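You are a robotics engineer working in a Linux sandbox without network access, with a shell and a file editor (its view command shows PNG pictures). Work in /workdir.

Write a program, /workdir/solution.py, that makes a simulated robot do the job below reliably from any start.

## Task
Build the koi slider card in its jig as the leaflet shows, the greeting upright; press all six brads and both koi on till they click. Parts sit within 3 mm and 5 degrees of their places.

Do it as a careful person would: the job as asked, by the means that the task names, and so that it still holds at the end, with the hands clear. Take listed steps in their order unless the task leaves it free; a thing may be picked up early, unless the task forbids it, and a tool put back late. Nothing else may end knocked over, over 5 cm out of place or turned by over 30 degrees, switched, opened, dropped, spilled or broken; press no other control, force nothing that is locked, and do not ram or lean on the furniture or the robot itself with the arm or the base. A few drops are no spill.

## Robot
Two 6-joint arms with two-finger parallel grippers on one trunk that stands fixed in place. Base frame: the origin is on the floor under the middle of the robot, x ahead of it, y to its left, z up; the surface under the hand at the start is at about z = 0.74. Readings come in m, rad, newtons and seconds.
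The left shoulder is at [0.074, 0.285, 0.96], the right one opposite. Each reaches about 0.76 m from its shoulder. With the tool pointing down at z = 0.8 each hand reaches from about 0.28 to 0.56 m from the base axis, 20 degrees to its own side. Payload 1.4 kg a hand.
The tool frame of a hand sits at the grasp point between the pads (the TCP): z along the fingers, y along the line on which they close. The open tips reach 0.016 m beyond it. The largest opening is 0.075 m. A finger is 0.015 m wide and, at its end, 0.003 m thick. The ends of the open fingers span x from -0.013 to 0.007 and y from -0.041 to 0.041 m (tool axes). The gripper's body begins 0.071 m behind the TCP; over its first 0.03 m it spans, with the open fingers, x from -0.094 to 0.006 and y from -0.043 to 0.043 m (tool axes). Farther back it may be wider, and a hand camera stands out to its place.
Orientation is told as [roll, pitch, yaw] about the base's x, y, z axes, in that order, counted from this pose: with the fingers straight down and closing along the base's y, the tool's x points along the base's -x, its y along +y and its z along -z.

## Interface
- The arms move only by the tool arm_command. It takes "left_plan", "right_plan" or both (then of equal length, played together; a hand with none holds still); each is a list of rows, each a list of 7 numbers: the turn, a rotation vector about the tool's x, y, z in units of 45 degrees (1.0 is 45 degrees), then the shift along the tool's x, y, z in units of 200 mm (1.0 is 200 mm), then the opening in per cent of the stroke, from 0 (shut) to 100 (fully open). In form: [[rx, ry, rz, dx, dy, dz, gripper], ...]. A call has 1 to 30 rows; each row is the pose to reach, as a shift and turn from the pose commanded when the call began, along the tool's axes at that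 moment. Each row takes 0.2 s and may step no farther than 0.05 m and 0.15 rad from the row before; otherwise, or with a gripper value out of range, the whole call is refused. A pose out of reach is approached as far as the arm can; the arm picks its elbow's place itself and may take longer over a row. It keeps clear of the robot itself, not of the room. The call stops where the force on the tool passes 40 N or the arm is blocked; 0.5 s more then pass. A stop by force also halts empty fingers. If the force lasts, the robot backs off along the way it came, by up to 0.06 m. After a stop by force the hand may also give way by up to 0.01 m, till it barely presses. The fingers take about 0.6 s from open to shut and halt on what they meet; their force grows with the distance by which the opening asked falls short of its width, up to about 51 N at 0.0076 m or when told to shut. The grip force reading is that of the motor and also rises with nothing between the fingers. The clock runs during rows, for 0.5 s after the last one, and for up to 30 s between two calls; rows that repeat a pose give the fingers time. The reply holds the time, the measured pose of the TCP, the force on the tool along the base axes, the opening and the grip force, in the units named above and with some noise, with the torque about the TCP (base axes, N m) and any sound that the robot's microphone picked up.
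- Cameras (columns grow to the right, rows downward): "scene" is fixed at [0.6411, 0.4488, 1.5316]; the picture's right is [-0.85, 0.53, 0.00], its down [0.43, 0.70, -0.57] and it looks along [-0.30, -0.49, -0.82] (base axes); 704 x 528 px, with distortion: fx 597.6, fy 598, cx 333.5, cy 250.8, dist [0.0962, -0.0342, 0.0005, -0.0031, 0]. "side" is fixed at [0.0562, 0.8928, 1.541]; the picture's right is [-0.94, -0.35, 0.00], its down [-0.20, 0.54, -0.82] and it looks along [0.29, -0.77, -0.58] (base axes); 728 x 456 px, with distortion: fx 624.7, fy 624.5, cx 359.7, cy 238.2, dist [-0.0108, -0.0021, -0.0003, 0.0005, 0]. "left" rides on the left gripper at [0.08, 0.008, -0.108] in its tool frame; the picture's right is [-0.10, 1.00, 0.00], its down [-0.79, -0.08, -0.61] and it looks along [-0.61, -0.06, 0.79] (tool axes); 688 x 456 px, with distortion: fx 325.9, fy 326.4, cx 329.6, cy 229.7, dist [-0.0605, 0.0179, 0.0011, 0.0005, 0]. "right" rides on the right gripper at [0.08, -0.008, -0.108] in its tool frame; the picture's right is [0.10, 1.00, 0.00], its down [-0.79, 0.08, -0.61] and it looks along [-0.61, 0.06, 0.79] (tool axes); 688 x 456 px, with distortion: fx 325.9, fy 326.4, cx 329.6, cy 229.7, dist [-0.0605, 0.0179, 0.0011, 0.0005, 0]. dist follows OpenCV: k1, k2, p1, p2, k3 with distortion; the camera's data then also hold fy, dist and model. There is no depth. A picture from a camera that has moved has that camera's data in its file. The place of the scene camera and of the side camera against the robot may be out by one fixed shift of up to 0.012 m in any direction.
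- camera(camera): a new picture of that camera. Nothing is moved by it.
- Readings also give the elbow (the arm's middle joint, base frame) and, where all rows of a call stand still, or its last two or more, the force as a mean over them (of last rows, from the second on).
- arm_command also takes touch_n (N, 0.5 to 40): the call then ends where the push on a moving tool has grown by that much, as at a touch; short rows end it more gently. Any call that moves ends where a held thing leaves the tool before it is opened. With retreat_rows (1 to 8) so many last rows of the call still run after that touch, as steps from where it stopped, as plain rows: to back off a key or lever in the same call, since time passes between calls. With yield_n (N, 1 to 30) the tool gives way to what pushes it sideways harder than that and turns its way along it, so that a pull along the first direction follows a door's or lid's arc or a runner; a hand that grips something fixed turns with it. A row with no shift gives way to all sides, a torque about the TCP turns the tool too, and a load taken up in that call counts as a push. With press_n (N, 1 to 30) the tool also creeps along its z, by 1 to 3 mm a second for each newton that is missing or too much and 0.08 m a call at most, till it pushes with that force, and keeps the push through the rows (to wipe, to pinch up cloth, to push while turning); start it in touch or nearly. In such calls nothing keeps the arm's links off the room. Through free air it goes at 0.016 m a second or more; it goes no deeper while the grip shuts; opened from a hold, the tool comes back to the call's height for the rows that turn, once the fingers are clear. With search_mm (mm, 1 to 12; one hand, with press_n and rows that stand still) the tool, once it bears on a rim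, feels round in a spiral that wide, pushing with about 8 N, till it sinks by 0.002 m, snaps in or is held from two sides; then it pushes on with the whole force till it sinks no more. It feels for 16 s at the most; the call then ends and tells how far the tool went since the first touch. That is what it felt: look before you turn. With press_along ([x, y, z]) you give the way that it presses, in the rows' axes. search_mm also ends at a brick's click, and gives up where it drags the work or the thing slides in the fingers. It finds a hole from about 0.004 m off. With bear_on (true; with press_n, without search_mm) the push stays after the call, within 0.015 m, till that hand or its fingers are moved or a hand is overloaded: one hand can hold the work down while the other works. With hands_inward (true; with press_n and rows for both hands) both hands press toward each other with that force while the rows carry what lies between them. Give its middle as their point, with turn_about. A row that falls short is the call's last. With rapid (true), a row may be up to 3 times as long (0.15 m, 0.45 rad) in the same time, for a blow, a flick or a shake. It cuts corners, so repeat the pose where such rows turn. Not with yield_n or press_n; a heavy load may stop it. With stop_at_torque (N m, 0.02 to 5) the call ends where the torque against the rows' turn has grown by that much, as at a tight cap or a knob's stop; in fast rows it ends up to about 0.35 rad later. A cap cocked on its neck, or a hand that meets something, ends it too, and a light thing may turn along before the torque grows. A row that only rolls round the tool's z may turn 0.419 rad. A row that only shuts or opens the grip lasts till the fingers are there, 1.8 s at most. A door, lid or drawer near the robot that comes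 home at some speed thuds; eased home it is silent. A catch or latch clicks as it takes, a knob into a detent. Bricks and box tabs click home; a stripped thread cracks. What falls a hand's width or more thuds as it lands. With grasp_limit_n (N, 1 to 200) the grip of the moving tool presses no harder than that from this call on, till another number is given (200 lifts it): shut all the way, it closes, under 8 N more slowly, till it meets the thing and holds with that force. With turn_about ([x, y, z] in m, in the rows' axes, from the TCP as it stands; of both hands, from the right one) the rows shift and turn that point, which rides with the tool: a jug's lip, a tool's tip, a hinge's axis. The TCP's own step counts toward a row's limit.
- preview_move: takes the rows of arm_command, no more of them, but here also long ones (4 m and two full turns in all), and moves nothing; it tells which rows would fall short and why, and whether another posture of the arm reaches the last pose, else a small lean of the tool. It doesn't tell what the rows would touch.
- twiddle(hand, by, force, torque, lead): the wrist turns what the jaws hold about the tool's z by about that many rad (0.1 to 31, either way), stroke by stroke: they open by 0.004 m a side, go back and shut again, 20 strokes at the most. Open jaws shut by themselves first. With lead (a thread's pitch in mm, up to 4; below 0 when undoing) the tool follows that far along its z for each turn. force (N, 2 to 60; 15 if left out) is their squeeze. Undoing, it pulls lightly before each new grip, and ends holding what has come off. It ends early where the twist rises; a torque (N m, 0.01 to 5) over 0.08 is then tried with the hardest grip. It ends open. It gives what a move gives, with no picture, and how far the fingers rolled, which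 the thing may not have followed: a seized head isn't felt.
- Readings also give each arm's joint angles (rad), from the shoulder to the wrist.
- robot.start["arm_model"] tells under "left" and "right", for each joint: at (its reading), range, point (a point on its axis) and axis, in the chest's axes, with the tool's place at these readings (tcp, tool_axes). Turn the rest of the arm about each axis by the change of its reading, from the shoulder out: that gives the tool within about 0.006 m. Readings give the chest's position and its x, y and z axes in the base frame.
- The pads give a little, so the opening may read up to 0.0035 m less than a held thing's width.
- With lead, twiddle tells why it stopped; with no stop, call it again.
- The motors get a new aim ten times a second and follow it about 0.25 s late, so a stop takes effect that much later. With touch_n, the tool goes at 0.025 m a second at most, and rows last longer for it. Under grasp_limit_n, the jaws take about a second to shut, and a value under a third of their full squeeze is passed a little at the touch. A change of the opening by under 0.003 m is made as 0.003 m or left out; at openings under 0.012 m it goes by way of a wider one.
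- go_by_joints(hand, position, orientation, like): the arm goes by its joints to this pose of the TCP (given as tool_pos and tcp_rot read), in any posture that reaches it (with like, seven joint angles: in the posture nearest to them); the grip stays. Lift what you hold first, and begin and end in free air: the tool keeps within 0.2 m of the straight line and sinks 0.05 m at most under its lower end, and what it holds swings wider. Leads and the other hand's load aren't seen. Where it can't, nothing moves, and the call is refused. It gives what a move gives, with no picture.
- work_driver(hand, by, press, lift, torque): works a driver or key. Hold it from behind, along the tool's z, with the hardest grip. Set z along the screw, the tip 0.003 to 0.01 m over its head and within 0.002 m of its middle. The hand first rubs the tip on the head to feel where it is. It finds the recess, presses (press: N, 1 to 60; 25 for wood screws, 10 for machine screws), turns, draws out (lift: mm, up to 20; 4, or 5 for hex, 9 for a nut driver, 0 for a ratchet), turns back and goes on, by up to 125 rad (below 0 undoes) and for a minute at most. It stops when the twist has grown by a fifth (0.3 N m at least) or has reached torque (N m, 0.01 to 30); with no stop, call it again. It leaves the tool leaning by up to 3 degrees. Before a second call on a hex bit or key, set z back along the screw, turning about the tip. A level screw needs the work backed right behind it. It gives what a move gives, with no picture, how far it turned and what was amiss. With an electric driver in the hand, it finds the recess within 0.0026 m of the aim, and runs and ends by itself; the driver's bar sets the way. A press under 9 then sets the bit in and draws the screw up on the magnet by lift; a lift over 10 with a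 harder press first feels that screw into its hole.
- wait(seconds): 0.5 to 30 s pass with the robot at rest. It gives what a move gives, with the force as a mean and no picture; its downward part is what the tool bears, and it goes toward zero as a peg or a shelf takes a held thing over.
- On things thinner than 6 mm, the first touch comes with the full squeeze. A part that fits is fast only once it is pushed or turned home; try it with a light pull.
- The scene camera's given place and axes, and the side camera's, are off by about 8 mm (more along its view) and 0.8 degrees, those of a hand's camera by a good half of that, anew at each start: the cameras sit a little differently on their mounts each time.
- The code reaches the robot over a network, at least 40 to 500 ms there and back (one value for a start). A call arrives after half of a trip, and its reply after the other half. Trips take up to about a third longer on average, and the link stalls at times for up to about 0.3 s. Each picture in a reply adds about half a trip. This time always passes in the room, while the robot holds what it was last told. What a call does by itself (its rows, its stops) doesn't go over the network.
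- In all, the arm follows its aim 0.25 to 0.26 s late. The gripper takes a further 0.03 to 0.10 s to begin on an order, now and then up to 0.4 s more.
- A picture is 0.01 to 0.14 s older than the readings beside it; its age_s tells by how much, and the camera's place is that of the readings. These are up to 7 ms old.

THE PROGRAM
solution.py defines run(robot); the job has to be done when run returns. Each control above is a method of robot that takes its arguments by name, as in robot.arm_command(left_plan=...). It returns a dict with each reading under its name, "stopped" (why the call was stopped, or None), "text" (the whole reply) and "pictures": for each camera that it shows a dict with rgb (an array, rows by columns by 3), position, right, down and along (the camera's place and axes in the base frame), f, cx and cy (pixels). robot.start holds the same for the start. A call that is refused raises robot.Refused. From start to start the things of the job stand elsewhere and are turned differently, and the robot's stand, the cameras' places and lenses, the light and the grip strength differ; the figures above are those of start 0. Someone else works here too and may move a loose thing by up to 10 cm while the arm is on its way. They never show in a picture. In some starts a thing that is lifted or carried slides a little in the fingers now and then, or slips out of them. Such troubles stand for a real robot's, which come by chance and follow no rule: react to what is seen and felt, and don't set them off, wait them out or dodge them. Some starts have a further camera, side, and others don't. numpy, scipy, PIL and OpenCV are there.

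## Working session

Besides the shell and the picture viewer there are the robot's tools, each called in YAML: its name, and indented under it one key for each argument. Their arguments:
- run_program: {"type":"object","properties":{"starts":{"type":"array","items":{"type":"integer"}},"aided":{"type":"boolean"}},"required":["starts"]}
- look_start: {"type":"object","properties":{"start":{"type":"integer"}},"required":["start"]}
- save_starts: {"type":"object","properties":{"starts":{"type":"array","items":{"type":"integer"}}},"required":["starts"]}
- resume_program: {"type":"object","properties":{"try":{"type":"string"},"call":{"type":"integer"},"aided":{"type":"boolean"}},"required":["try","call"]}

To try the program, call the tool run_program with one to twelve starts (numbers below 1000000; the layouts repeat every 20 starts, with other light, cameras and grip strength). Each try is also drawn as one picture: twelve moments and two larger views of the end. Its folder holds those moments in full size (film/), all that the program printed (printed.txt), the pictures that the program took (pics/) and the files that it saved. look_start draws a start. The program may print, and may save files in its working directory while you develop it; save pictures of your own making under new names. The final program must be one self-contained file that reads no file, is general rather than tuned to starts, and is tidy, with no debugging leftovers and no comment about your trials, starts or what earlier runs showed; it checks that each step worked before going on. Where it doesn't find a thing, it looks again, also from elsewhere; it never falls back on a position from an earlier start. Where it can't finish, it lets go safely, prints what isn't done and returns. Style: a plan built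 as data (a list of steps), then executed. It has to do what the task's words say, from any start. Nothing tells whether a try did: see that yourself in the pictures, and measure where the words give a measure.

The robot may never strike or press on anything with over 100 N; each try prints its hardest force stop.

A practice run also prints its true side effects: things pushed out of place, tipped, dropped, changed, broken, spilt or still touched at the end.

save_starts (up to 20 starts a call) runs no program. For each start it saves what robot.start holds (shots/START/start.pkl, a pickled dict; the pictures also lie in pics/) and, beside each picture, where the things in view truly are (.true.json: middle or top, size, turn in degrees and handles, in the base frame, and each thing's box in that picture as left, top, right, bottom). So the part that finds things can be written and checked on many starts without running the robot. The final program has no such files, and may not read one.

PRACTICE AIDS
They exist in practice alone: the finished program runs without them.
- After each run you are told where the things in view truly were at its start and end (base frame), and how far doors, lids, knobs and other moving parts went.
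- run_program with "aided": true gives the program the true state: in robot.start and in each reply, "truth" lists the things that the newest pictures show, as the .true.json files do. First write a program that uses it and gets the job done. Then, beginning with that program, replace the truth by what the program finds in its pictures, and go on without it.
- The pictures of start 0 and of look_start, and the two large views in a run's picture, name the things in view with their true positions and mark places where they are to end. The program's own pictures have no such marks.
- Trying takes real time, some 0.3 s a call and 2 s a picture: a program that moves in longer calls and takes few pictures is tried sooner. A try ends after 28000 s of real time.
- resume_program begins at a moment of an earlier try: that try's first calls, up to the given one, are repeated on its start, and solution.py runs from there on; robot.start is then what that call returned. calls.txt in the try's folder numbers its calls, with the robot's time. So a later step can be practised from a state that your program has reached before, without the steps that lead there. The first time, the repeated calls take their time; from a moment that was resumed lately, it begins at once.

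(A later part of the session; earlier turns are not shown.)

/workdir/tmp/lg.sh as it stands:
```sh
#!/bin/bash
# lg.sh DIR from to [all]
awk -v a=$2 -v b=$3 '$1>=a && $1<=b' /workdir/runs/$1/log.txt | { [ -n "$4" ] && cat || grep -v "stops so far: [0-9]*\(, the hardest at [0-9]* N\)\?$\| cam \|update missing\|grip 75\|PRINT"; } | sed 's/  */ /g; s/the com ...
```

```bash
cd /workdir/tmp; cat rd.py | head -20; python3 rd.py 031_start117 right 688 699; python3 rd.py 031_start117 left 576 587;  tmp=1; cd ..; tmp/lg.sh 031_start117 698 760 | grep -v "update\|known" | head -30
```

```text
import sys,pickle
d=sys.argv[1]; st,C=pickle.load(open(f'/workdir/runs/{d}/rec.pkl','rb')); s=sys.argv[2]
for i in range(int(sys.argv[3])-1,int(sys.argv[4])):
    n,kw,r=C[i]
    if n!='camera': print(i+1,len(kw.get(s+'_plan',[])),r[s+'_tool_pos'],r[s+'_tcp_rot'],'F',r[s+'_force'],'q',[x for k,x in enumerate(r[s+'_joint angles']) if k!=2],r['stopped'] or '')
688 4 [0.2819, -0.1717, 0.7949] [0.021, 0.517, 0.576] F [1.1, -0.7, -0.4] q [0.531, 0.833, 1.644, 1.182, 1.571, -0.038] 
689 4 [0.283, -0.1716, 0.7876] [0.023, 0.515, 0.579] F [-0.6, 0.3, 0.3] q [0.531, 0.852, 1.642, 1.164, 1.573, -0.042] 
690 4 [0.282, -0.1713, 0.7797] [0.023, 0.518, 0.579] F [-3.3, -2.6, 1.5] q [0.532, 0.869, 1.648, 1.143, 1.573, -0.042] 
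691 3 [0.2829, -0.172, 0.7779] [0.015, 0.518, 0.572] F [0.0, -1.5, 0.0] q [0.531, 0.876, 1.644, 1.141, 1.576, -0.037] 
693 3 [0.2834, -0.1713, 0.7723] [0.016, 0.52, 0.571] F [1.1, 0.0, 0.2] q [0.531, 0.894, 1.639, 1.129, 1.576, -0.035] 
694 3 [0.2835, -0.1719, 0.77] [0.016, 0.516, 0.571] F [-0.5, 0.0, 1.0] q [0.529, 0.895, 1.642, 1.119, 1.576, -0.035] 
695 3 [0.2833, -0.1716, 0.7675] [0.012, 0.516, 0.569] F [0.0, 0.2, 2.3] q [0.531, 0.902, 1.642, 1.114, 1.576, -0.033] 
696 3 [0.2833, -0.1715, 0.7671] [0.014, 0.517, 0.567] F [0.9, 1.3, 3.6] q [0.531, 0.902, 1.642, 1.112, 1.576, -0.031] 
697 3 [0.2836, -0.172, 0.7666] [0.011, 0.515, 0.567] F [1.6, 1.7, 5.4] q [0.531, 0.904, 1.644, 1.11, 1.58, -0.031] 
698 1 [0.2834, -0.1711, 0.7672] [0.025, 0.517, 0.585] F [-0.9, 0.9, 5.4] q [0.532, 0.904, 1.639, 1.115, 1.571, -0.045] 
699 5 [0.2822, -0.1725, 0.801] [0.025, 0.524, 0.585] F [-0.1, -0.2, 0.7] q [0.531, 0.822, 1.639, 1.204, 1.574, -0.047] 
576 4 [0.2663, 0.4473, 0.7926] [0.007, 0.178, 0.052] F [-0.3, -0.1, -0.4] q [-0.494, 0.489, 2.072, 0.74, 1.651, -0.435] 
577 4 [0.2663, 0.4465, 0.7848] [0.005, 0.182, 0.051] F [-0.4, -0.7, 0.6] q [-0.49, 0.511, 2.079, 0.716, 1.651, -0.433] 
578 4 [0.2643, 0.4454, 0.7759] [0.003, 0.183, 0.052] F [-0.3, 0.0, 0.7] q [-0.492, 0.531, 2.093, 0.682, 1.653, -0.435] 
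579 3 [0.2645, 0.4455, 0.7722] [0.003, 0.185, 0.051] F [-1.3, -1.1, 0.7] q [-0.49, 0.545, 2.093, 0.672, 1.653, -0.433] 
581 3 [0.2653, 0.4451, 0.7681] [0.001, 0.189, 0.043] F [-0.8, -0.3, -0.3] q [-0.487, 0.56, 2.089, 0.663, 1.653, -0.436] 
582 3 [0.2663, 0.4458, 0.7636] [0.002, 0.185, 0.045] F [-0.3, -0.7, -0.5] q [-0.489, 0.574, 2.087, 0.648, 1.653, -0.436] 
583 3 [0.2666, 0.4456, 0.7619] [0.003, 0.183, 0.045] F [0.2, -0.1, 1.8] q [-0.487, 0.578, 2.091, 0.637, 1.653, -0.435] 
584 3 [0.2669, 0.4459, 0.7615] [0.005, 0.182, 0.047] F [0.2, 1.1, 4.0] q [-0.487, 0.579, 2.091, 0.635, 1.653, -0.435] 
585 3 [0.267, 0.4462, 0.7608] [0.012, 0.183, 0.056] F [-0.2, -0.4, 7.3] q [-0.485, 0.581, 2.091, 0.63, 1.658, -0.424] 
586 1 [0.265, 0.4439, 0.7597] [0.009, 0.197, 0.056] F [0.6, -0.7, 5.8] q [-0.482, 0.588, 2.091, 0.637, 1.66, -0.419] 
587 5 [0.2633, 0.4433, 0.8055] [0.007, 0.204, 0.056] F [-0.4, -1.0, -2.1] q [-0.482, 0.463, 2.056, 0.805, 1.66, -0.419] 
698 grip 40.3 width 40.3 force 0.1
700 === brad right at [-207.3 -324.6 0 0 0 0] final cost 0.51 grip [-199.9 -324.6 17.9 0 30 0] seat [0 -74 10 0 0 -75] release [1.9 -81.1 27.9 0 30 -7
702 fit brad seen 59 sup 0.93 [-206.9 -324.2 0 0 0 0] mv [0.5 0.4 0 0 0 0] 
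706 lower left 0.6 calls 4 miss [0.3 0 -0.6 0.6 -1.8 2.2] lag 2.2 Fz 1.2
707 fit brad seen 59 sup 0.71 [-206.6 -323.2 0 0 0 0] mv [0.2 1 0 0 0 0] 
712 lower left 4.9 calls 5 miss [0.2 0.1 -4.9 0.3 -2.6 -3.3] lag 10.6 Fz 4.6
713 grip 40.0 width 40.0 force 0.0
715 === brad right at [-206.6 -323.2 0 0 0 0] final cost 0.52 grip [-203 -316.8 17.9 0 30 60] seat [0 -74 10 0 0 -135] release [1.9 -81.1 27.9 0 30 -7
718 fit brad seen 59 sup 0.98 [-206.8 -324.4 0 0 0 0] mv [-0.2 -1.1 0 0 0 0] 
721 lower left -0.3 calls 3 miss [-0.8 -0.4 0.3 3.1 -0.1 0.3] lag -0.1 Fz -0.4
722 fit brad seen 59 sup 0.80 [-206.9 -324.4 0 0 0 0] mv [-0.1 0 0 0 0 0] 
730 lower left 2.3 calls 8 miss [0.2 0.6 -2.3 5.5 -5.4 -2.2] lag 13.0 Fz 6.0
731 grip 40.3 width 40.3 force 0.0
733 === brad right at [-206.9 -324.4 0 0 0 0] final cost 0.52 grip [-200.5 -328.1 17.9 0 30 -30] seat [0 -74 10 0 0 -45] release [1.9 -81.1 27.9 0 30 
735 fit brad seen 59 sup 0.78 [-207 -324.7 0 0 0 0] mv [-0.1 -0.3 0 0 0 0] 
738 lower left 0.6 calls 3 miss [-0.2 0.5 -0.6 1.9 2.1 2.6] lag 0.6 Fz 1.4
739 fit brad seen 59 sup 0.81 [-206.9 -324.7 0 0 0 0] mv [0.1 0 0 0 0 0] 
743 lower left 0.5 calls 4 miss [-0.2 -0.4 -0.5 -0.1 -1.1 -0.5] lag 0.7 Fz 0.5
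744 grip 0 width 13.0 force 26.5
745 fit brad seen 17 sup 0.94 [-206.8 -324.7 1.1 0 0 0] mv [0.1 0 0.1 0 0 0] 
749 fit brad seen 17 sup 0.76 [1.6 -74.7 45.9 0.2 0 -45.2] mv [0 0.3 0 0 0 0] 
753 lower left -0.8 calls 4 miss [0.3 0 0.8 -2.3 2.9 0.7] lag 3.5 Fz 1.1
754 fit brad seen 17 sup 0.59 [-0.7 -73.6 28.3 0.3 0 -45.1] mv [-0.1 0.1 0 0 0 0] 
```

```bash
cd /workdir/src; wc -l *.py; cat f_plan.py
```

```text
   61 a_geo.py
  179 b_shapes.py
    6 build.py
  283 c_view.py
  319 d_arm.py
  300 e_scene.py
  224 f_plan.py
  358 g_job.py
    6 resume.py
    6 sub.py
 1742 total

# ---------------------------------------------------------------- choosing a move

CARRY_HEIGHT = 42
GAP_TO_PICK, GAP_TO_LEAVE, GREATEST_DROP = 8, 5, 4
SPINS = np.array([frame(vector=(0, 0, spin)) for spin in np.radians(np.arange(0, 360, 15))])
# Tilts in degrees at which a brad is let go to right it, and the cost of the work that is then left.
RIGHTING = {0: 0, 15: 0.1, 28: 0.4, 90: 4, 100: 4.3, 108: 4.8}
# Points of the pads (x and z) and heights along a brad at which the two may meet, and what they cost.
PINCHES = {(1, 13): 0, (1, 14): 0.2, (4.5, 14): 0.3, (-3, 14): 0.3, (-6, 11): 0.4}
PINCH_HEIGHTS = {4.5: 0, 7: 0.2, 2: 0.3, 9: 0.9}


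@dataclass
class Move:
    arm: Arm
    part: Thing
    hold: np.ndarray             # the tool's pose in the part's frame
    seat: np.ndarray             # the part's pose at the end
    cost: float
    final: bool = False          # else the part is only set down, to be gripped anew
    origin: np.ndarray = None    # the part's pose when it was gripped


def tilt_cost(lean, roll):
    return 0.4 * abs(lean) + 1.5 * np.maximum(lean, 0) ** 2 + 2.6 * abs(roll)


def tilts(lean_step, roll_step, most_roll):
    """Pairs of the tool's lean and roll, the most upright first."""
    pairs = itertools.product(np.arange(-40, 51, lean_step), np.arange(-most_roll, most_roll + 1, roll_step))
    return sorted(np.radians(list(pairs)), key=lambda pair: tilt_cost(*pair))


def level_holds(name):
    """Yields the holds for a level part and their costs, tilt by tilt of the tool."""
    kind = KINDS[name]
    sides = np.radians(np.arange(0, 360, 15)) if name == 'lily pad' else (np.pi / 2, -np.pi / 2)
    for lean, roll in tilts(10, 6, 18):
        found = []
        for side, offset, (rank, tip) in itertools.product(sides, kind.offsets, enumerate(kind.tips)):
            pose = tool_pose((0, 0, 0), side, lean, roll)
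            ends = put(pose, [[(x, s * kind.width / 2, 16) for x in (-3.7, 5.4)] for s in (-1, 1)])
            corner = ends[:, ends[0, :, 2].argmin()]
            middle = (ends.mean((0, 1)) + corner.mean(0) * abs(lean)) / (1 + abs(lean))
            pose = moved(pose, (-middle[0], offset - middle[1], tip - corner[:, 2].max()))
            end = put(inv(pose), (0, 87 * np.sign(pose[1, 0]), 3))
            end_unseen = kind.long and 80 - end[0] < 0.1 * (108 + end[2])
            found.append((pose, abs(offset) / 100 + rank + end_unseen))
        yield tilt_cost(lean, roll), *map(np.array, zip(*found))


def turning_holds():
    """Holds on a brad's middle, across its axis, from all round the closing line."""
    holds = np.array([tool_pose(BRAD_MIDDLE, np.pi / 2, lean) @ frame((-1, 0, -12.5))
                      for lean in np.radians(np.arange(0, 360, 5))])
    return [(0, holds, np.zeros(len(holds)))]


def pinching_holds():
    """Yields holds with one point of the pads on the origin, tilt by tilt of the tool."""
    for lean, roll in tilts(5, 5, 20):
        holds = [tool_pose((0, 0, 0), 0, lean, roll) @ frame((-x, 0, -z)) for x, z in PINCHES]
        yield tilt_cost(lean, roll), np.array(holds), np.array(list(PINCHES.values()))


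def alike(name, poses):
    """These poses and, of a slider or a brad, all turns of them about its axis."""
    poses = np.reshape(poses, (-1, 1, 4, 4))
    return (poses @ SPINS if name in ('slider', 'brad') else poses).reshape(-1, 4, 4)


def aloft(tools, points, height=CARRY_HEIGHT):
    """The tool poses lifted till these points, in the tool's frame, are all that high."""
    tools = np.array(tools)
    tools[..., 2, 3] = height - (tools[..., 2, :3] @ points.T).min(-1)
    return tools


def posture_costs(arm, tools, usable):
    """What it costs the arm to take each of these tool poses and the pose above it."""
    costs = np.full(len(tools), np.inf)
    usable = usable & arm.may_reach(tools)
    if usable.any():
        tools = np.vstack([tools[usable], arm.off_ledge(aloft(tools[usable], OPEN_HAND))])
        angles, reached = arm.postures(tools)
        cramped = np.clip((10 - arm.leeway(tools)) / 25, 0, None)
        slack = np.minimum(angles - arm.limits[:, 0], arm.limits[:, 1] - angles).min(1)
        stretch = 2 * np.clip((Arm.EASY_BEND - angles[:, 2]) / 0.25, 0, None) ** 2
        cost = np.clip(0.25 - slack, 0, 1) + stretch + cramped + 0.05 * np.abs(angles[:, 5])
        for failed in arm.failures:
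            cost += 0.6 * (norm(gap(tools, failed) * (1, 1, 1, 50, 50, 50), axis=1) < 15)
        cost[~reached] = np.inf
        costs[usable] = cost.reshape(2, -1).max(0)
    return costs


def hand_cost(tools):
    return tilt_cost(np.arctan2(-tools[:, 2, 0], -tools[:, 2, 2]), np.arcsin(tools[:, 2, 1].clip(-1, 1))) / 2


def release_costs(arm, tools, relief, width, greatest_drop):
    """What it costs to let go at these tool poses, or as far above them as the fingers need."""
    points = np.vstack([hand_points(width + more) for more in (0, GAP_TO_LEAVE)])
    drop, possible = np.full(len(tools), np.inf), arm.may_reach(tools)
    drop[possible] = np.clip(0.5 - relief.room(tools[possible], points), 0, None)
    tools, usable = tools.copy(), drop <= greatest_drop
    tools[usable, 2, 3] += drop[usable]
    return posture_costs(arm, tools, usable) + drop / 10 + hand_cost(tools)


def grip_costs(arm, part, tools, reliefs):
    """What it costs to grip at these tool poses; it costs more where it is tight, askew or out of sight."""
    points = np.vstack([hand_points(KINDS[part.kind].width + more) for more in (0, GAP_TO_PICK)])
    skew = abs(tools[:, :3, 1] @ part.pose[:3, 2])
    usable, (close, wide) = arm.may_reach(tools) & (skew < 0.35), reliefs
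    usable[usable] = close.room(tools[usable], points) > 0.4
    costs = posture_costs(arm, tools, usable)
    usable = costs < np.inf
    costs[usable] += 1.0 * (wide.room(tools[usable], points) < 0.4) + 1.5 * (wide.room(tools[usable], SIGHT) < 0)
    return 0.6 * costs + hand_cost(tools) + 2 * skew * (tilt(part.pose) > 0.2)


def choose_move(scene, starts, seats, holds, greatest_drop, seat_costs=0.0, least=np.inf):
    """The cheapest way for one arm to take a part from one of its poses in starts to one of the seats."""
    width, best = KINDS[next(iter(starts)).kind].width, None
    around = {part: (Relief(scene.others(part), 1), Relief(scene.others(part) + [scene.arms[0].ledge()], 4))
              for part in starts}
    at_seat = Relief([thing for thing in scene.things if thing not in starts or len(starts) > 1], 1)
    for floor, ways, way_costs in holds:
        if floor > least:
            break
        for arm in scene.arms:
            if not arm.may_reach((seats[:, None] @ ways).reshape(-1, 4, 4)).any():
                continue
            grips = [(part, grip) for part, poses in starts.items() for grip in poses[:, None] @ ways]
            picking = np.hstack([grip_costs(arm, part, (poses[:, None] @ ways).reshape(-1, 4, 4), around[part])
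                                 for part, poses in starts.items()]).reshape(len(grips), -1)
            picking += way_costs + 0.1 * (arm is not scene.working)
            worthy = np.flatnonzero(picking.min(0) < least)
            if not len(worthy):
                continue
            releases = seats[:, None] @ ways[worthy]
            placing = release_costs(arm, releases.reshape(-1, 4, 4), at_seat, width, greatest_drop)
            placing = (placing.reshape(len(seats), -1).T + seat_costs).T
            costs = picking[:, worthy] + placing.min(0)
            i, j = np.unravel_index(costs.argmin(), costs.shape)
            if costs[i, j] < least:
                (part, grip), least = grips[i], costs[i, j]
                hold = inv(part.pose) @ grip[worthy[j]]
                best = Move(arm, part, hold, releases[placing[:, j].argmin(), j] @ inv(hold), least)
    return best


def carry(scene, parts, seats, greatest_drop, least=np.inf):
    name = parts[0].kind
    return choose_move(scene, {part: alike(name, part.pose) for part in parts}, alike(name, seats),
                       level_holds(name), greatest_drop, least=least)


def free_places(scene, part):
    """Level poses at which the part can be set down: in the racks, or where the arms reach the board best."""
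    kind, others = KINDS[part.kind], scene.others(part)
    corners = np.vstack([corners for corners, _ in part.solids])
    footprint = (np.linspace(0, 1, 25)[:, None, None] * corners).reshape(-1, 3)
    relief = Relief(others, 12 if kind.long else 22)
    places = [frame((x, y, 0)) for x in range(-175, 71, 35) for y in range(-315, 316, 35)]
    places = [place for place in places if relief.at(put(place, footprint)).max() <= 0]
    chosen = []
    for side in (-1, 1):
        handy = put(scene.arms[0].base, (390, 130 * side, TABLE_HEIGHT))
        places.sort(key=lambda place: norm(place[:3, 3] - handy))
        chosen, places = chosen + places[:2], places[2:]
    relief = Relief(others, 12)
    for (near, far), y in RACKS if kind.long else ():
        racked = [frame((x, y - 20 * np.sign(y), RAIL_TOP)) for x in np.arange(near + kind.width / 2, far - 30, 10)]
        chosen += [place for place in racked if relief.at(put(place, footprint)).max() <= RAIL_TOP + 0.5][:4:3]
    return chosen


def righting_move(scene, brad):
    """Stands a tipped brad up, or lays it ready for that; if no grip allows either, moves it as it lies."""
    places = free_places(scene, brad)
    ends = [(frame(place[:3, 3], (0, 0, np.radians(yaw))) @ frame(vector=(np.radians(slant * sign), 0, 0)), cost)
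            for place in places[::2] for sign in (-1, 1) for slant, cost in RIGHTING.items()
            for yaw in (range(0, 360, 30) if slant < 45 else (90, 270))]
    seats, costs = map(np.array, zip(*ends))
    seats[:, 2, 3] = -(seats[:, 2, :3] @ brad.solids[0][0].T).min(1)
    move = choose_move(scene, {brad: alike('brad', brad.pose)}, seats, turning_holds(), GREATEST_DROP, costs)
    return move or shift(scene, [brad], places)


def shift(scene, parts, places):
    """Takes one of the parts, as it lies, to one of the places. A brad is pinched wherever the pads get at it."""
    if parts[0].kind != 'brad':
        return carry(scene, parts, places, GREATEST_DROP)
    best = None
    for brad, (height, cost) in itertools.product(parts, PINCH_HEIGHTS.items()):
        point = put(brad.pose, (0, 0, height))
        seats = [raised(place, point[2] - brad.corners()[:, 2].min()) for place in places]
        best = choose_move(scene, {brad: alike('brad', frame(point))}, alike('brad', seats), pinching_holds(),
                           GREATEST_DROP, cost, best.cost if best else np.inf) or best
    return best


def next_move(scene, parts, seat):
    """The move to the seat or, where that is awkward or can't be made, the one that prepares it."""
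    name = parts[0].kind
    level = [part for part in parts if name != 'brad' or tilt(part.pose) < 0.2]
    direct = level and carry(scene, level, [seat], KINDS[name].drop)
    if direct:
        direct.final = True
        if direct.cost < 1.5:
            return direct
    stops = [Thing(name, SHAPES[name], place) for place in free_places(scene, parts[0])] if level else []
    while stops:
        onward = carry(scene, stops, [seat], KINDS[name].drop, direct.cost - 0.9 if direct else np.inf)
        if not onward:
            break
        first = shift(scene, level, [onward.part.pose])
        if first:
            return first
        stops.remove(onward.part)
    return direct or next(filter(None, (righting_move(scene, part) for part in parts if part not in level)), None)
```

```bash
cd /workdir/src; cat g_job.py
```

```text
# ---------------------------------------------------------------- the job

@dataclass(frozen=True)
class Step:
    action: str                  # 'lay', 'press' till it clicks, or 'straighten' what is already on
    kind: str
    where: str
    seat: tuple

    def __str__(self):
        return f'{self.action} {self.kind} {self.where}'


def pin(row, end, height):
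    return ROWS[row], PIN_Y[end], height


PLAN = (
    [Step('lay', 'strip', f'on the {row} pins', (x, 0, CARD_TOP)) for row, x in ROWS.items()]
    + [Step('lay', 'slider', f'in the {lane} lane', (x, 0, CARD_TOP)) for lane, x in LANES.items()]
    + [Step('lay', f'{colour} band', f'on the {row} strip', (ROWS[row], 0, 7))
       for colour, row in (('mint', 'far'), ('teal', 'middle'), ('blue', 'near'))]
    + [Step('lay', 'lily pad', f'on the far {end} pin', pin('far', end, 10)) for end in PIN_Y]
    + [Step('lay', 'banner', 'on the near pins', (ROWS['near'], 0, 10))]
    + [Step('press', 'brad', f'on the {row} {end} pin', pin(row, end, 10 if row == 'middle' else 13))
       for row in ROWS for end in PIN_Y]
    + [Step(action, 'koi', f'on the {lane} slider', (x, 0, 10))
       for action in ('press', 'straighten') for lane, x in LANES.items()]
)
ATTEMPTS = 10
GRIP_FORCE, PRESS_FORCES = 30, (10, 14, 17, 20, 23, 26, 29)
# Shifts, along the fingers' width and their closing line, with which a part is tried on its pins.
FEELERS = ((0, 0), (0, 0), (1.4, 0), (-1.4, 0), (0, 1.4), (0, -1.4), (2.8, 0), (-2.8, 0), (4.2, 0), (-4.2, 0))
# How a part may differ from what is known of it: at rest, in a lane, once gripped, in the fingers, and after
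# sliding in them. The last three count along the fingers' width, their closing line and the vertical.
RESTING = spread(1.2, 1.2, 0.6, 0.002, 0.002, 0.05)
IN_LANE = spread(1.2, 4, 0.2, 0.002, 0.002, 0.05)
GRIPPED = spread(0.8, 2, 1, 0.004, 0.004, 0.03)
STEADY = spread(0.5, 0.5, 0.7, 0.004, 0.004, 0.01)
SLID = spread(1.2, 0.5, 2.5, 0.004, 0.04, 0.015)
GRIP_RISE = 1.0              # the squeeze lifts a part by about so much
PLACE_TOLERANCE, TURN_TOLERANCE = 2.2, np.radians(3)


class Job(Scene):

    def clear_height(self, tool):
        points = OPEN_HAND
        if self.held:
            corners = put(self.in_hand @ inv(self.held.pose), self.held.corners())
            points = np.vstack([hand_points(KINDS[self.held.kind].width), corners])
        return aloft(tool, points)

    def lift(self, arm):
        self.rise(arm, self.clear_height(arm.tool)[2, 3])

    def watch(self, arm):
        view = self.look(arm, [part for part in self.loose if part is not self.held and (part.seen or part.outlines)])
        if view is None:
            raise Trouble('the board is not in sight')
        return view

    # Picking

    def confirm(self, arm, part, reaches):
        """Measures the part that is to be gripped anew; it must still be where it was.

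        A hidden part, or a tipped brad that glares, is left to the grip to confirm.
        """
        view, before = self.watch(arm), part.pose
        fit = self.fit_part(view, part, RESTING, reaches)
        if fit.seen < 10 or fit.support < 0.5 and tilt(before) > 0.2:
            part.pose = before
        elif fit.support < 0.5 or norm(gap(before, part.pose) * (1, 1, 1, 0, 0, 60)) > 4:
            part.pose = before
            self.forget(part)
            self.update(view)
            raise Trouble(f'the {part.kind} is not where it was')

    def pick(self, move):
        arm, part, kind = move.arm, move.part, KINDS[move.part.kind]
        self.use(arm)
        self.lift(arm)
        arm.opening = STROKE
        arm.travel(self.clear_height(part.pose @ move.hold))
        self.confirm(arm, part, (12, 6, 3, 3))
        arm.opening = kind.width + GAP_TO_PICK + 12
        arm.lower(raised(part.pose @ move.hold, 16), 8)
        self.confirm(arm, part, (6, 3, 3))
        arm.opening = kind.width + GAP_TO_PICK
        if arm.lower(part.pose @ move.hold, 4) > 2:
            raise Trouble(f'something is in the way beside the {part.kind}')
        arm.grip(0, grasp_limit_n=GRIP_FORCE)
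        if abs(arm.width + 1 - kind.width) > 3:
            raise Trouble(f'the grip on the {part.kind} failed')
        self.take(move)

    def take(self, move):
        arm, part = move.arm, move.part
        view, move.origin, part.pose = self.watch(arm), part.pose, raised(part.pose, GRIP_RISE)
        self.fit_part(view, part, arm.across(GRIPPED), (6, 3, 3))
        self.held, self.in_hand = part, inv(arm.tool) @ part.pose

    def holds(self, arm):
        return arm.width + 4 > KINDS[self.held.kind].width

    def check_held(self, arm):
        """Finds how the part lies in the fingers: it may have slid along them or swung between them."""
        part = self.held
        if not self.holds(arm):
            raise Trouble(f'the {part.kind} slipped out')
        view, pads = self.watch(arm), arm.tool @ frame((0, 0, 13))
        start = part.pose
        fit = self.fit_part(view, part, arm.across(STEADY), (5, 3, 3))
        needed = max(0.6, fit.support + 0.3)
        swings = np.radians((0, 5, -5, 10, -10, 15, -15, 20, -20) if KINDS[part.kind].turns else (0,))
        for swing in swings if fit.support < 0.48 else ():
            part.pose = pads @ frame(vector=(0, swing, 0)) @ inv(pads) @ start
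            slid = self.fit_part(view, part, arm.across(SLID), (14, 7, 3, 3))
            if slid.support > needed and slid.seen > 0.6 * fit.seen:
                fit, needed = slid, slid.support + 0.1
        part.pose = fit.pose
        self.in_hand = inv(arm.tool) @ part.pose

    # Placing

    def carry_to(self, arm, seat):
        if arm.tool[2, 3] + 12 < self.clear_height(arm.tool)[2, 3]:
            arm.move(raised(arm.tool, 12), pace=4)
        self.lift(arm)
        arm.travel(self.clear_height(seat @ inv(self.in_hand)))

    def hover(self, arm, seat, height):
        """Brings the held part this high over the seat; gives the tool's pose at the seat and the drop that the fingers need."""
        self.check_held(arm)
        arm.lower(raised(seat, height) @ inv(self.in_hand), 5)
        self.check_held(arm)
        goal, leaving = seat @ inv(self.in_hand), hand_points(KINDS[self.held.kind].width + GAP_TO_LEAVE)
        return goal, max(0.5, 0.5 - Relief(self.others(self.held), 1).room(goal[None], leaving)[0])

    def let_go(self, arm):
        """Opens the fingers as wide as there is room for, and lifts them off."""
        around = Relief(self.others(self.held), 2)
        openings = arm.width + 1 + GAP_TO_LEAVE + np.arange(0, 0.6 * arm.width + 1, 4)
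        free = np.cumprod([around.room(arm.tool[None], hand_points(opening))[0] > 0 for opening in openings[1:]])
        arm.grip(min(openings[free.sum()], STROKE))
        self.held = None
        self.lift(arm)
        arm.grip(STROKE)

    def set_down(self, arm, place):
        part = self.held
        self.carry_to(arm, place)
        goal, drop = self.hover(arm, place, 14)
        arm.lower(raised(goal, drop), 3)
        self.let_go(arm)
        part.pose, part.outlines = place, []

    def insert(self, arm, seat, click):
        """Brings the held part over its seat and down onto its pins or post."""
        entry = {'slider': 7, 'koi': 16}.get(self.held.kind, PIN_TOP) - seat[2, 3]
        self.carry_to(arm, seat)
        for along, across in FEELERS:
            goal, drop = self.hover(arm, moved(seat, arm.heading @ (along, across, 0)), entry + 10)
            drop *= not click
            if arm.lower(raised(goal, drop), 2.2, guided=entry - drop) < max(entry / 2 - drop, 1):
                return
            arm.move(raised(goal, entry + 18), pace=4)
        raise Trouble(f'the {self.held.kind} does not go on')

    def press_home(self, arm):
        """Presses harder and harder till the click is heard; an arm that is blocked has pressed all it can."""
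        arm.grip(0, grasp_limit_n=200)
        with suppress(Trouble):
            for force in PRESS_FORCES:
                if not arm.clicked:
                    arm.press(put(arm.tool, self.in_hand[:3, 3]), force)
        arm.relax()
        if not arm.clicked:
            raise Trouble(f'the {self.held.kind} does not click')

    def centre(self, arm, seat):
        """Slides and turns the gripped koi, which is fast on its slider, to its place in the lane."""
        koi = self.held
        for _ in range(5):
            view, miss = self.watch(arm), gap(seat, koi.pose)
            koi.pose = moved(seat, miss * (1, 1, 0, 0, 0, 1))
            self.fit_part(view, koi, RESTING, (8, 4, 3, 3))
            self.in_hand, miss = inv(arm.tool) @ koi.pose, gap(koi.pose, seat) * (1, 1, 0, 0, 0, 1)
            if norm(miss[:2]) < 0.5 * PLACE_TOLERANCE and abs(miss[5]) < 0.5 * TURN_TOLERANCE:
                break
            goal = moved(koi.pose, miss) @ inv(self.in_hand)
            arm.glide(moved(arm.command, gap(arm.reading, arm.aim(goal))), 1, still=2)
        arm.relax()

    def sits(self, arm, part, seat):
        """Whether a picture shows the released part at its seat. Pins leave a part either there or far off."""
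        pinned, part.pose = part.kind != 'slider', seat
        fit = self.fit_part(self.watch(arm), part, RESTING, (4, 3) if pinned else (10, 5, 3, 3))
        if pinned or fit.seen < 10:
            part.pose = seat
        if fit.seen >= 10 and fit.support < 0.45:
            self.forget(part)
            return False
        return norm(gap(seat, part.pose)[:2]) < PLACE_TOLERANCE

    def place(self, move, step):
        arm, part, seat, pressed = move.arm, move.part, move.seat, step.action == 'press'
        arm.clicked = False
        self.insert(arm, seat, pressed)
        if pressed:
            self.press_home(arm)
        if part.kind == 'koi':
            self.centre(arm, frame(step.seat))
        self.let_go(arm)
        if part.kind == 'brad':
            part.pose = seat
        if not pressed and not self.sits(arm, part, seat):
            raise Trouble(f'the {part.kind} does not sit right')
        self.loose = [thing for thing in self.loose if thing is not part]
        self.built.append(part)

    # Steps

    def in_lane(self, kind, step):
        return min((part for part in self.built if part.kind == kind),
                   key=lambda part: abs(part.pose[0, 3] - step.seat[0]))

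    def locate(self, part, step):
        """Finds, from up to three sides, where along the step's lane a slider or its koi is; tells whether it did."""
        start, found = part.pose, []
        lane = frame((*step.seat[:2], step.seat[2] if part.kind == 'koi' else CARD_TOP))
        spins = np.radians((0, -12, 12, -24, 24) if part.kind == 'koi' else (0,))
        for view in self.views_of(put(start, (0, 0, 10))):
            fits = []
            for y, spin in itertools.product(np.arange(-20, 21, 5), spins):
                part.pose = moved(lane, (0, y, 0, 0, 0, spin))
                fits.append(self.fit_part(view, part, IN_LANE, (5, 3, 3)))
            fit, part.pose = max(fits, key=lambda fit: fit.support * fit.seen / (fit.seen + 5)), start
            if fit.seen >= 10 and fit.support > 0.55:
                found.append(gap(lane, fit.pose) * (1, 1, 0, 0, 0, 1))
        if found:
            part.pose = moved(lane, np.median(found, 0))
        return bool(found)

    def seat_for(self, step):
        """Where the step's part belongs; for a koi that is over its slider, wherever that is in its lane."""
        if step.kind != 'koi':
            return frame(step.seat)
        slider = self.in_lane('slider', step)
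        self.locate(slider, step)
        return frame((*slider.pose[:2, 3], step.seat[2]))

    def choose(self, step):
        """The next move for this step; it looks for the part again if none is known that can be moved."""
        def best():
            parts = [part for part in self.loose if part.kind == step.kind]
            return parts and next_move(self, parts, seat)
        seat = self.seat_for(step)
        move = best()
        if not move:
            self.survey(step.kind)
            move = best()
        if move and step.kind == 'brad' and len(move.part.outlines) < 3:
            self.look_around(put(move.part.pose, BRAD_MIDDLE))
            move = best()
        return move

    def forget(self, part):
        self.loose = [thing for thing in self.loose if thing is not part]
        self.lost = part.pose

    def recover(self, move):
        """Frees the hand after a failure, and looks where a part may have got to."""
        arm = move.arm
        arm.failures.append((move.seat if self.held else move.part.pose) @ move.hold)
        if self.held and self.holds(arm):
            self.set_down(arm, move.origin)
        else:
            if self.held:
                self.follow_hand(arm)
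                self.forget(self.held)
            self.let_go(arm)
        if self.lost is not None:
            place, self.lost = self.lost[:3, 3] * (1, 1, 0), None
            self.look_around(place)

    def mount(self, step):
        """Works at a step till its part sits; tells whether it does."""
        failed, searches = None, 0
        for _ in range(ATTEMPTS):
            try:
                if failed:
                    self.recover(failed)
                    failed = None
                failed = move = self.choose(step)
                if not move:
                    searches += 1
                    if searches == 2:
                        break
                    continue
                self.pick(move)
                if move.final:
                    self.place(move, step)
                    return True
                self.set_down(move.arm, move.seat)
                failed = None
            except Trouble as trouble:
                print(f'{step}: {trouble}')
        return False

    def straighten(self, step):
        """Grips a mounted koi again for as long as the pictures show it off its place; tells whether it sits."""
        koi, seat = self.in_lane('koi', step), frame(step.seat)
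        for _ in range(ATTEMPTS // 2):
            try:
                if not self.locate(koi, step):
                    raise Trouble('the koi is not in sight')
                miss = gap(seat, koi.pose)
                if norm(miss[:2]) < PLACE_TOLERANCE and abs(miss[5]) < TURN_TOLERANCE:
                    return True
                move = carry(self, [koi], [seat], 0)
                if not move:
                    break
                self.pick(move)
                self.centre(move.arm, seat)
            except Trouble as trouble:
                print(f'{step}: {trouble}')
            self.let_go(self.working)
        return False

    def do(self, step):
        return self.straighten(step) if step.action == 'straighten' else self.mount(step)

    def withdraw(self):
        """Lets go of what is still held, as low as can be, and clears the hands."""
        arm = self.working
        if self.held:
            room = Relief(self.others(self.held), 2).room(np.eye(4)[None], self.held.corners())[0]
            arm.lower(raised(arm.tool, 1 - room), 3)
            self.let_go(arm)
        if arm:
            self.park(arm)


def run(robot):
    job, left = Job(robot), list(PLAN)
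    try:
        job.find_board()
        job.survey()
        while left and job.do(left[0]):
            left.pop(0)
        job.withdraw()
    except Trouble as trouble:
        print(trouble)
    for step in left:
        print(f'not done: {step}')
```

```bash
cd /workdir/src; cat a_geo.py b_shapes.py
```

```text
"""Builds the koi slider card in its jig.

Lengths are in mm. The board's frame has its origin on the board under the middle of the card,
x away from the robot, y to its left and z up. Poses are 4 x 4 matrices.
"""
import itertools
from contextlib import suppress
from dataclasses import dataclass, field

import cv2
import numpy as np
from scipy.spatial.transform import Rotation


# ---------------------------------------------------------------- frames

def turn(vector):
    vector = np.asarray(vector, float)
    return Rotation.from_rotvec(vector.reshape(-1, 3)).as_matrix().reshape(vector.shape + (3,))


def frame(place=(0, 0, 0), vector=(0, 0, 0)):
    pose = np.eye(4)
    pose[:3, :3], pose[:3, 3] = turn(vector), place
    return pose


def put(pose, points):
    return np.asarray(points, float) @ pose[:3, :3].T + pose[:3, 3]


def gap(a, b):
    """The shift and turn, along the outer axes, that take the poses a to the poses b."""
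    between = b[..., :3, :3] @ np.swapaxes(a[..., :3, :3], -1, -2)
    vector = Rotation.from_matrix(between.reshape(-1, 3, 3)).as_rotvec()
    return np.concatenate([b[..., :3, 3] - a[..., :3, 3], vector.reshape(between.shape[:-1])], -1)


def moved(pose, step):
    """The pose shifted by step[:3] and, if given, turned about its own origin by step[3:]."""
    new = pose.copy()
    new[:3, 3] += step[:3]
    if len(step) == 6:
        new[:3, :3] = turn(step[3:]) @ pose[:3, :3]
    return new


def raised(pose, height):
    return moved(pose, (0, 0, height))


def tilt(pose):
    return np.arccos(np.clip(pose[2, 2], -1, 1))


def spread(*sigmas):
    return np.diag(np.square(np.hstack(sigmas)))


inv, norm = np.linalg.inv, np.linalg.norm


# ---------------------------------------------------------------- shapes
# A shape is a list of convex solids, each a pair of its corners and its colour.

# The table and what shows through a hole may have any colour.
COLOURS = dict(any=(130, 137, 133), wood=(190, 165, 110), white=(226, 231, 214),
               blue=(68, 110, 179), teal=(59, 177, 175), mint=(150, 215, 172),
               amber=(248, 194, 120), black=(46, 49, 47), green=(76, 148, 65),
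               orange=(222, 112, 45), peach=(225, 190, 135), shade=(125, 115, 90),
               brass=(150, 110, 31), gold=(150, 110, 30), finger=(52, 53, 49))
TABLE_HEIGHT = 740
BOARD_X, BOARD_Y, BOARD_THICK = (-210, 100), (-360, 360), 9
CARD_TOP, RAIL_TOP, PIN_TOP = 3, 10, 19
LEAFLET_FOOT, LEAFLET_SLOPE = 132, 0.45
ROWS = dict(far=44, middle=0, near=-44)
LANES = dict(far=22, near=-22)
PIN_Y = dict(left=74, right=-74)
WORD_GAPS = (33, 4, -18.3)       # along the banner's y, in "GO WITH THE FLOW"
RACKS = (((-41, 89), -245), ((-195, 90), 245))


def prism(outline, low, high):
    return np.array([(x, y, z) for z in (low, high) for x, y in outline], float)


def block(xs, ys, low, high):
    return prism(list(itertools.product(xs, ys)), low, high)


def ring(radius, x=0, y=0):
    angle = np.arange(24) * np.pi / 12
    return np.c_[x + radius * np.cos(angle), y + radius * np.sin(angle)]


def lathe(profile, x=0, y=0):
    return np.vstack([np.c_[ring(radius, x, y), np.full(24, z)] for radius, z in profile])


def punched(solids, top):
    return solids + [(lathe([(2.4, top + 0.01)], 0, y), 'any') for y in PIN_Y.values()]


def band(colour, near, far):
    ends = [(block((-21, 21), (24.5 * s, 89 * s), 0, 3), colour) for s in (-1, 1)]
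    return punched(ends + [(block((near, far), (-25, 25), 0, 3), colour)], 3)


def banner():
    halves = [[(0, -83.5), (10 * s, -87), (10 * s, 87), (0, 83.5)] for s in (-1, 1)]
    return punched([(prism(half, 0, 3), 'white') for half in halves], 3)


def koi():
    """Its origin is under the middle of its socket; its head points along -y."""
    body = np.array([(0.8, -22.2), (3.8, -20), (5.6, -17), (6.7, -13), (6.9, -8), (6.3, -3), (5.1, 3), (3.5, 9),
                     (1.2, 18.2), (-1.9, 18.2), (-3.8, 14), (-5.1, 9), (-6, 3), (-5.9, -3), (-5.4, -8),
                     (-4.5, -13), (-3.2, -17), (-1.7, -20)])
    solids = [(prism(body, 9, 9.01), 'orange'), (prism(body * 1.03, 6, 9), 'peach'),
              (lathe([(7.5, 0), (7.5, 5.9)]), 'shade'),
              (prism(ring(1) * (3.1, 3.7) + (1.3, -7.5), 9, 9.02), 'white'),
              (prism(ring(1) * (2.5, 3.2) + (-1.1, 4.5), 9, 9.02), 'white')]
    for s in (-1, 1):
        tail = [(0, 16), (2.8 * s, 16.3), (7 * s, 22), (8.9 * s, 28.7), (0, 25.3)]
        fin = [(6 * s, -2), (11.8 * s, -0.8), (10.7 * s, -8), (6 * s, -10.5)]
        solids += [(prism(tail, 6, 8.9), 'peach'), (prism(fin, 6, 8.9), 'peach')]
    return solids


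def card():
    top = CARD_TOP
    solids = [(block((-69, 69), (-92, 92), 0, top), 'white')]
    for x, colour in zip(ROWS.values(), ('mint', 'teal', 'blue')):
        solids.append((block((x - 12, x + 12), (-88, 88), top, top + 0.01), colour))
    for x in LANES.values():
        solids.append((prism(np.vstack([ring(8, x, 23), ring(8, x, -23)]), top, top + 0.01), 'amber'))
    return solids


def jig():
    """The board with all that is fixed on it."""
    solids = [(block(BOARD_X, BOARD_Y, -BOARD_THICK, 0), 'wood')] + card()
    for s, t in itertools.product((-1, 1), repeat=2):
        solids += [(block((50 * s, 79 * s), (92.5 * t, 101 * t), 0, 7), 'wood'),
                   (block((69.5 * s, 79 * s), (71 * t, 101 * t), 0, 7), 'wood'),
                   (block((14 * s, 30 * s), (34.5 * t, 41 * t), CARD_TOP, 6.9), 'white')]
    for (xs, y), side in itertools.product(RACKS, (-45, 45)):
        solids.append((block(xs, (y + side - 4, y + side + 4), 0, RAIL_TOP), 'wood'))
    for x, y in itertools.product((-90, -160), (-190, -290)):
        solids.append((lathe([(11, 0), (11, 8)], x, y), 'wood'))
    for x, y in itertools.product(ROWS.values(), PIN_Y.values()):
        for low, high in ((CARD_TOP, 6.9), (6.9, 9.9), (9.9, 12.9)):
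            solids.append((lathe([(2, low), (2, high)], x, y), 'brass'))
        solids.append((lathe([(2, 12.9), (2, 16), (0.6, PIN_TOP)], x, y), 'brass'))
    return solids


SHAPES = {
    'strip': punched([(block((-8, 8), (-85, 85), 0, 4), 'black')], 4),
    'mint band': band('mint', -15.3, 21),
    'teal band': band('teal', -15.3, 15.3),
    'blue band': band('blue', -21, 15.3),
    'banner': banner(),
    'lily pad': [(lathe([(16.8, 0), (16.8, 3)]), 'green'), (lathe([(2.5, 3.01)]), 'any')],
    'slider': [(lathe([(13, 0), (13, 3)]), 'white'), (lathe([(5, 3), (5, 6.9)]), 'white'),
               (lathe([(5, 6.9), (5, 13)]), 'white')],
    'brad': [(lathe([(7, 0), (7, 7.8), (6, 9.8), (3.5, 11.1), (1, 11.5)]), 'gold')],
    'koi': koi(),
}

STROKE = 75
# Cuts through a finger in the tool's frame: z; x of the camera's side and of the flank;
# y of the outer face and of the flank's inner edge, both counted from the pad.
FINGER = np.array([(16, 5.4, -3.7, 2, 0), (15.06, 7.06, -5.43, 2.52, 0), (0.9, 6.77, -17.72, 5.24, 0),
                   (-11.45, 6.96, -28.85, 7.31, 0.77), (-28.8, 7.25, -42.4, 14.21, 1.4),
                   (-49, 7.22, -66, 22.74, 2), (-66, 9, -93, 28, 2.5)])
BODY = [(block((-94, 8), (-45, 45), -100, -66), 'finger')]
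CAMERA_CASE = ((63, -95), (80, -95), (97, -95), (104, -104), (111, -113), (77, -140))     # x and z of its outline
# Points on the camera's line of sight to the fingertips.
SIGHT = np.linspace((80, 0, -108), (24, 0, -24), 20)
# The plate on which both arms stand, in the robot's frame; it overhangs the table.
LEDGE_FRONT, LEDGE_Z = 165, (785, 860)
LEDGE = [(block((0, LEDGE_FRONT), (-440, 440), *LEDGE_Z), 'finger')]


def fingers(opening):
    cuts = [[(near, 0, z), (near, outer, z), (flank, max(outer, inner), z), (flank, inner, z)]
            for z, near, flank, outer, inner in FINGER]
    return [((np.array(a + b) + (0, opening / 2, 0)) * (1, s, 1), 'finger')
            for a, b in zip(cuts, cuts[1:]) for s in (-1, 1)]


def hand_points(opening):
    """Points all over the fingers, the gripper's body and its camera, in the tool's frame."""
    levels = np.r_[16, 15, 13:-12:-3, -16:-67:-10]
    near, flank, outer = (np.interp(-levels, -FINGER[:, 0], FINGER[:, i]) for i in (1, 2, 3))
    points = [(x, s * (opening / 2 + y), z) for z, a, b, thick in zip(levels, near, flank, outer)
              for x in np.linspace(a, b, 6) for y in (0, thick) for s in (-1, 1)]
    points += itertools.product(np.linspace(-114, 10, 6), (-45, 0, 45), (-68, -100))
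    points += [(x, y, z) for x, z in CAMERA_CASE for y in range(-30, 31, 10)]
    return np.array(points, float)


OPEN_HAND = hand_points(STROKE)


@dataclass(eq=False)
class Thing:
    kind: str
    solids: list
    pose: np.ndarray
    seen: int = 0                                    # how many edge points its last measure rested on
    outlines: list = field(default_factory=list)     # of a brad, since it was last moved

    def corners(self):
        return put(self.pose, np.vstack([corners for corners, _ in self.solids]))


class Relief:
    """How high things stand over each mm of the table, widened by a margin."""
    CORNER = np.array([-450, -600])

    def __init__(self, things, margin=0):
        self.cells = np.full((1200, 800), -BOARD_THICK, np.float32)
        solids = [put(thing.pose, corners) for thing in things for corners, _ in thing.solids]
        for corners in sorted(solids, key=lambda corners: corners[:, 2].max()):
            flat = ((corners[:, :2] - self.CORNER) * 16).astype(np.int32)
            cv2.fillConvexPoly(self.cells, cv2.convexHull(flat), corners[:, 2].max(), shift=4)
        self.cells = cv2.dilate(self.cells, cv2.getStructuringElement(cv2.MORPH_ELLIPSE, (2 * margin + 1,) * 2))

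    def at(self, points):
        index = np.clip(np.rint(points[..., :2] - self.CORNER).astype(int), 0, (799, 1199))
        return self.cells[index[..., 1], index[..., 0]]

    def room(self, poses, points):
        """How far these points clear everything at each pose, the leaning leaflet included."""
        points = np.einsum('nij,kj->nki', poses[:, :3, :3], points) + poses[:, None, :3, 3]
        leaflet = (points[..., 0] - LEAFLET_FOOT) / LEAFLET_SLOPE - BOARD_THICK
        return (points[..., 2] - np.maximum(self.at(points), leaflet)).min(1)
```

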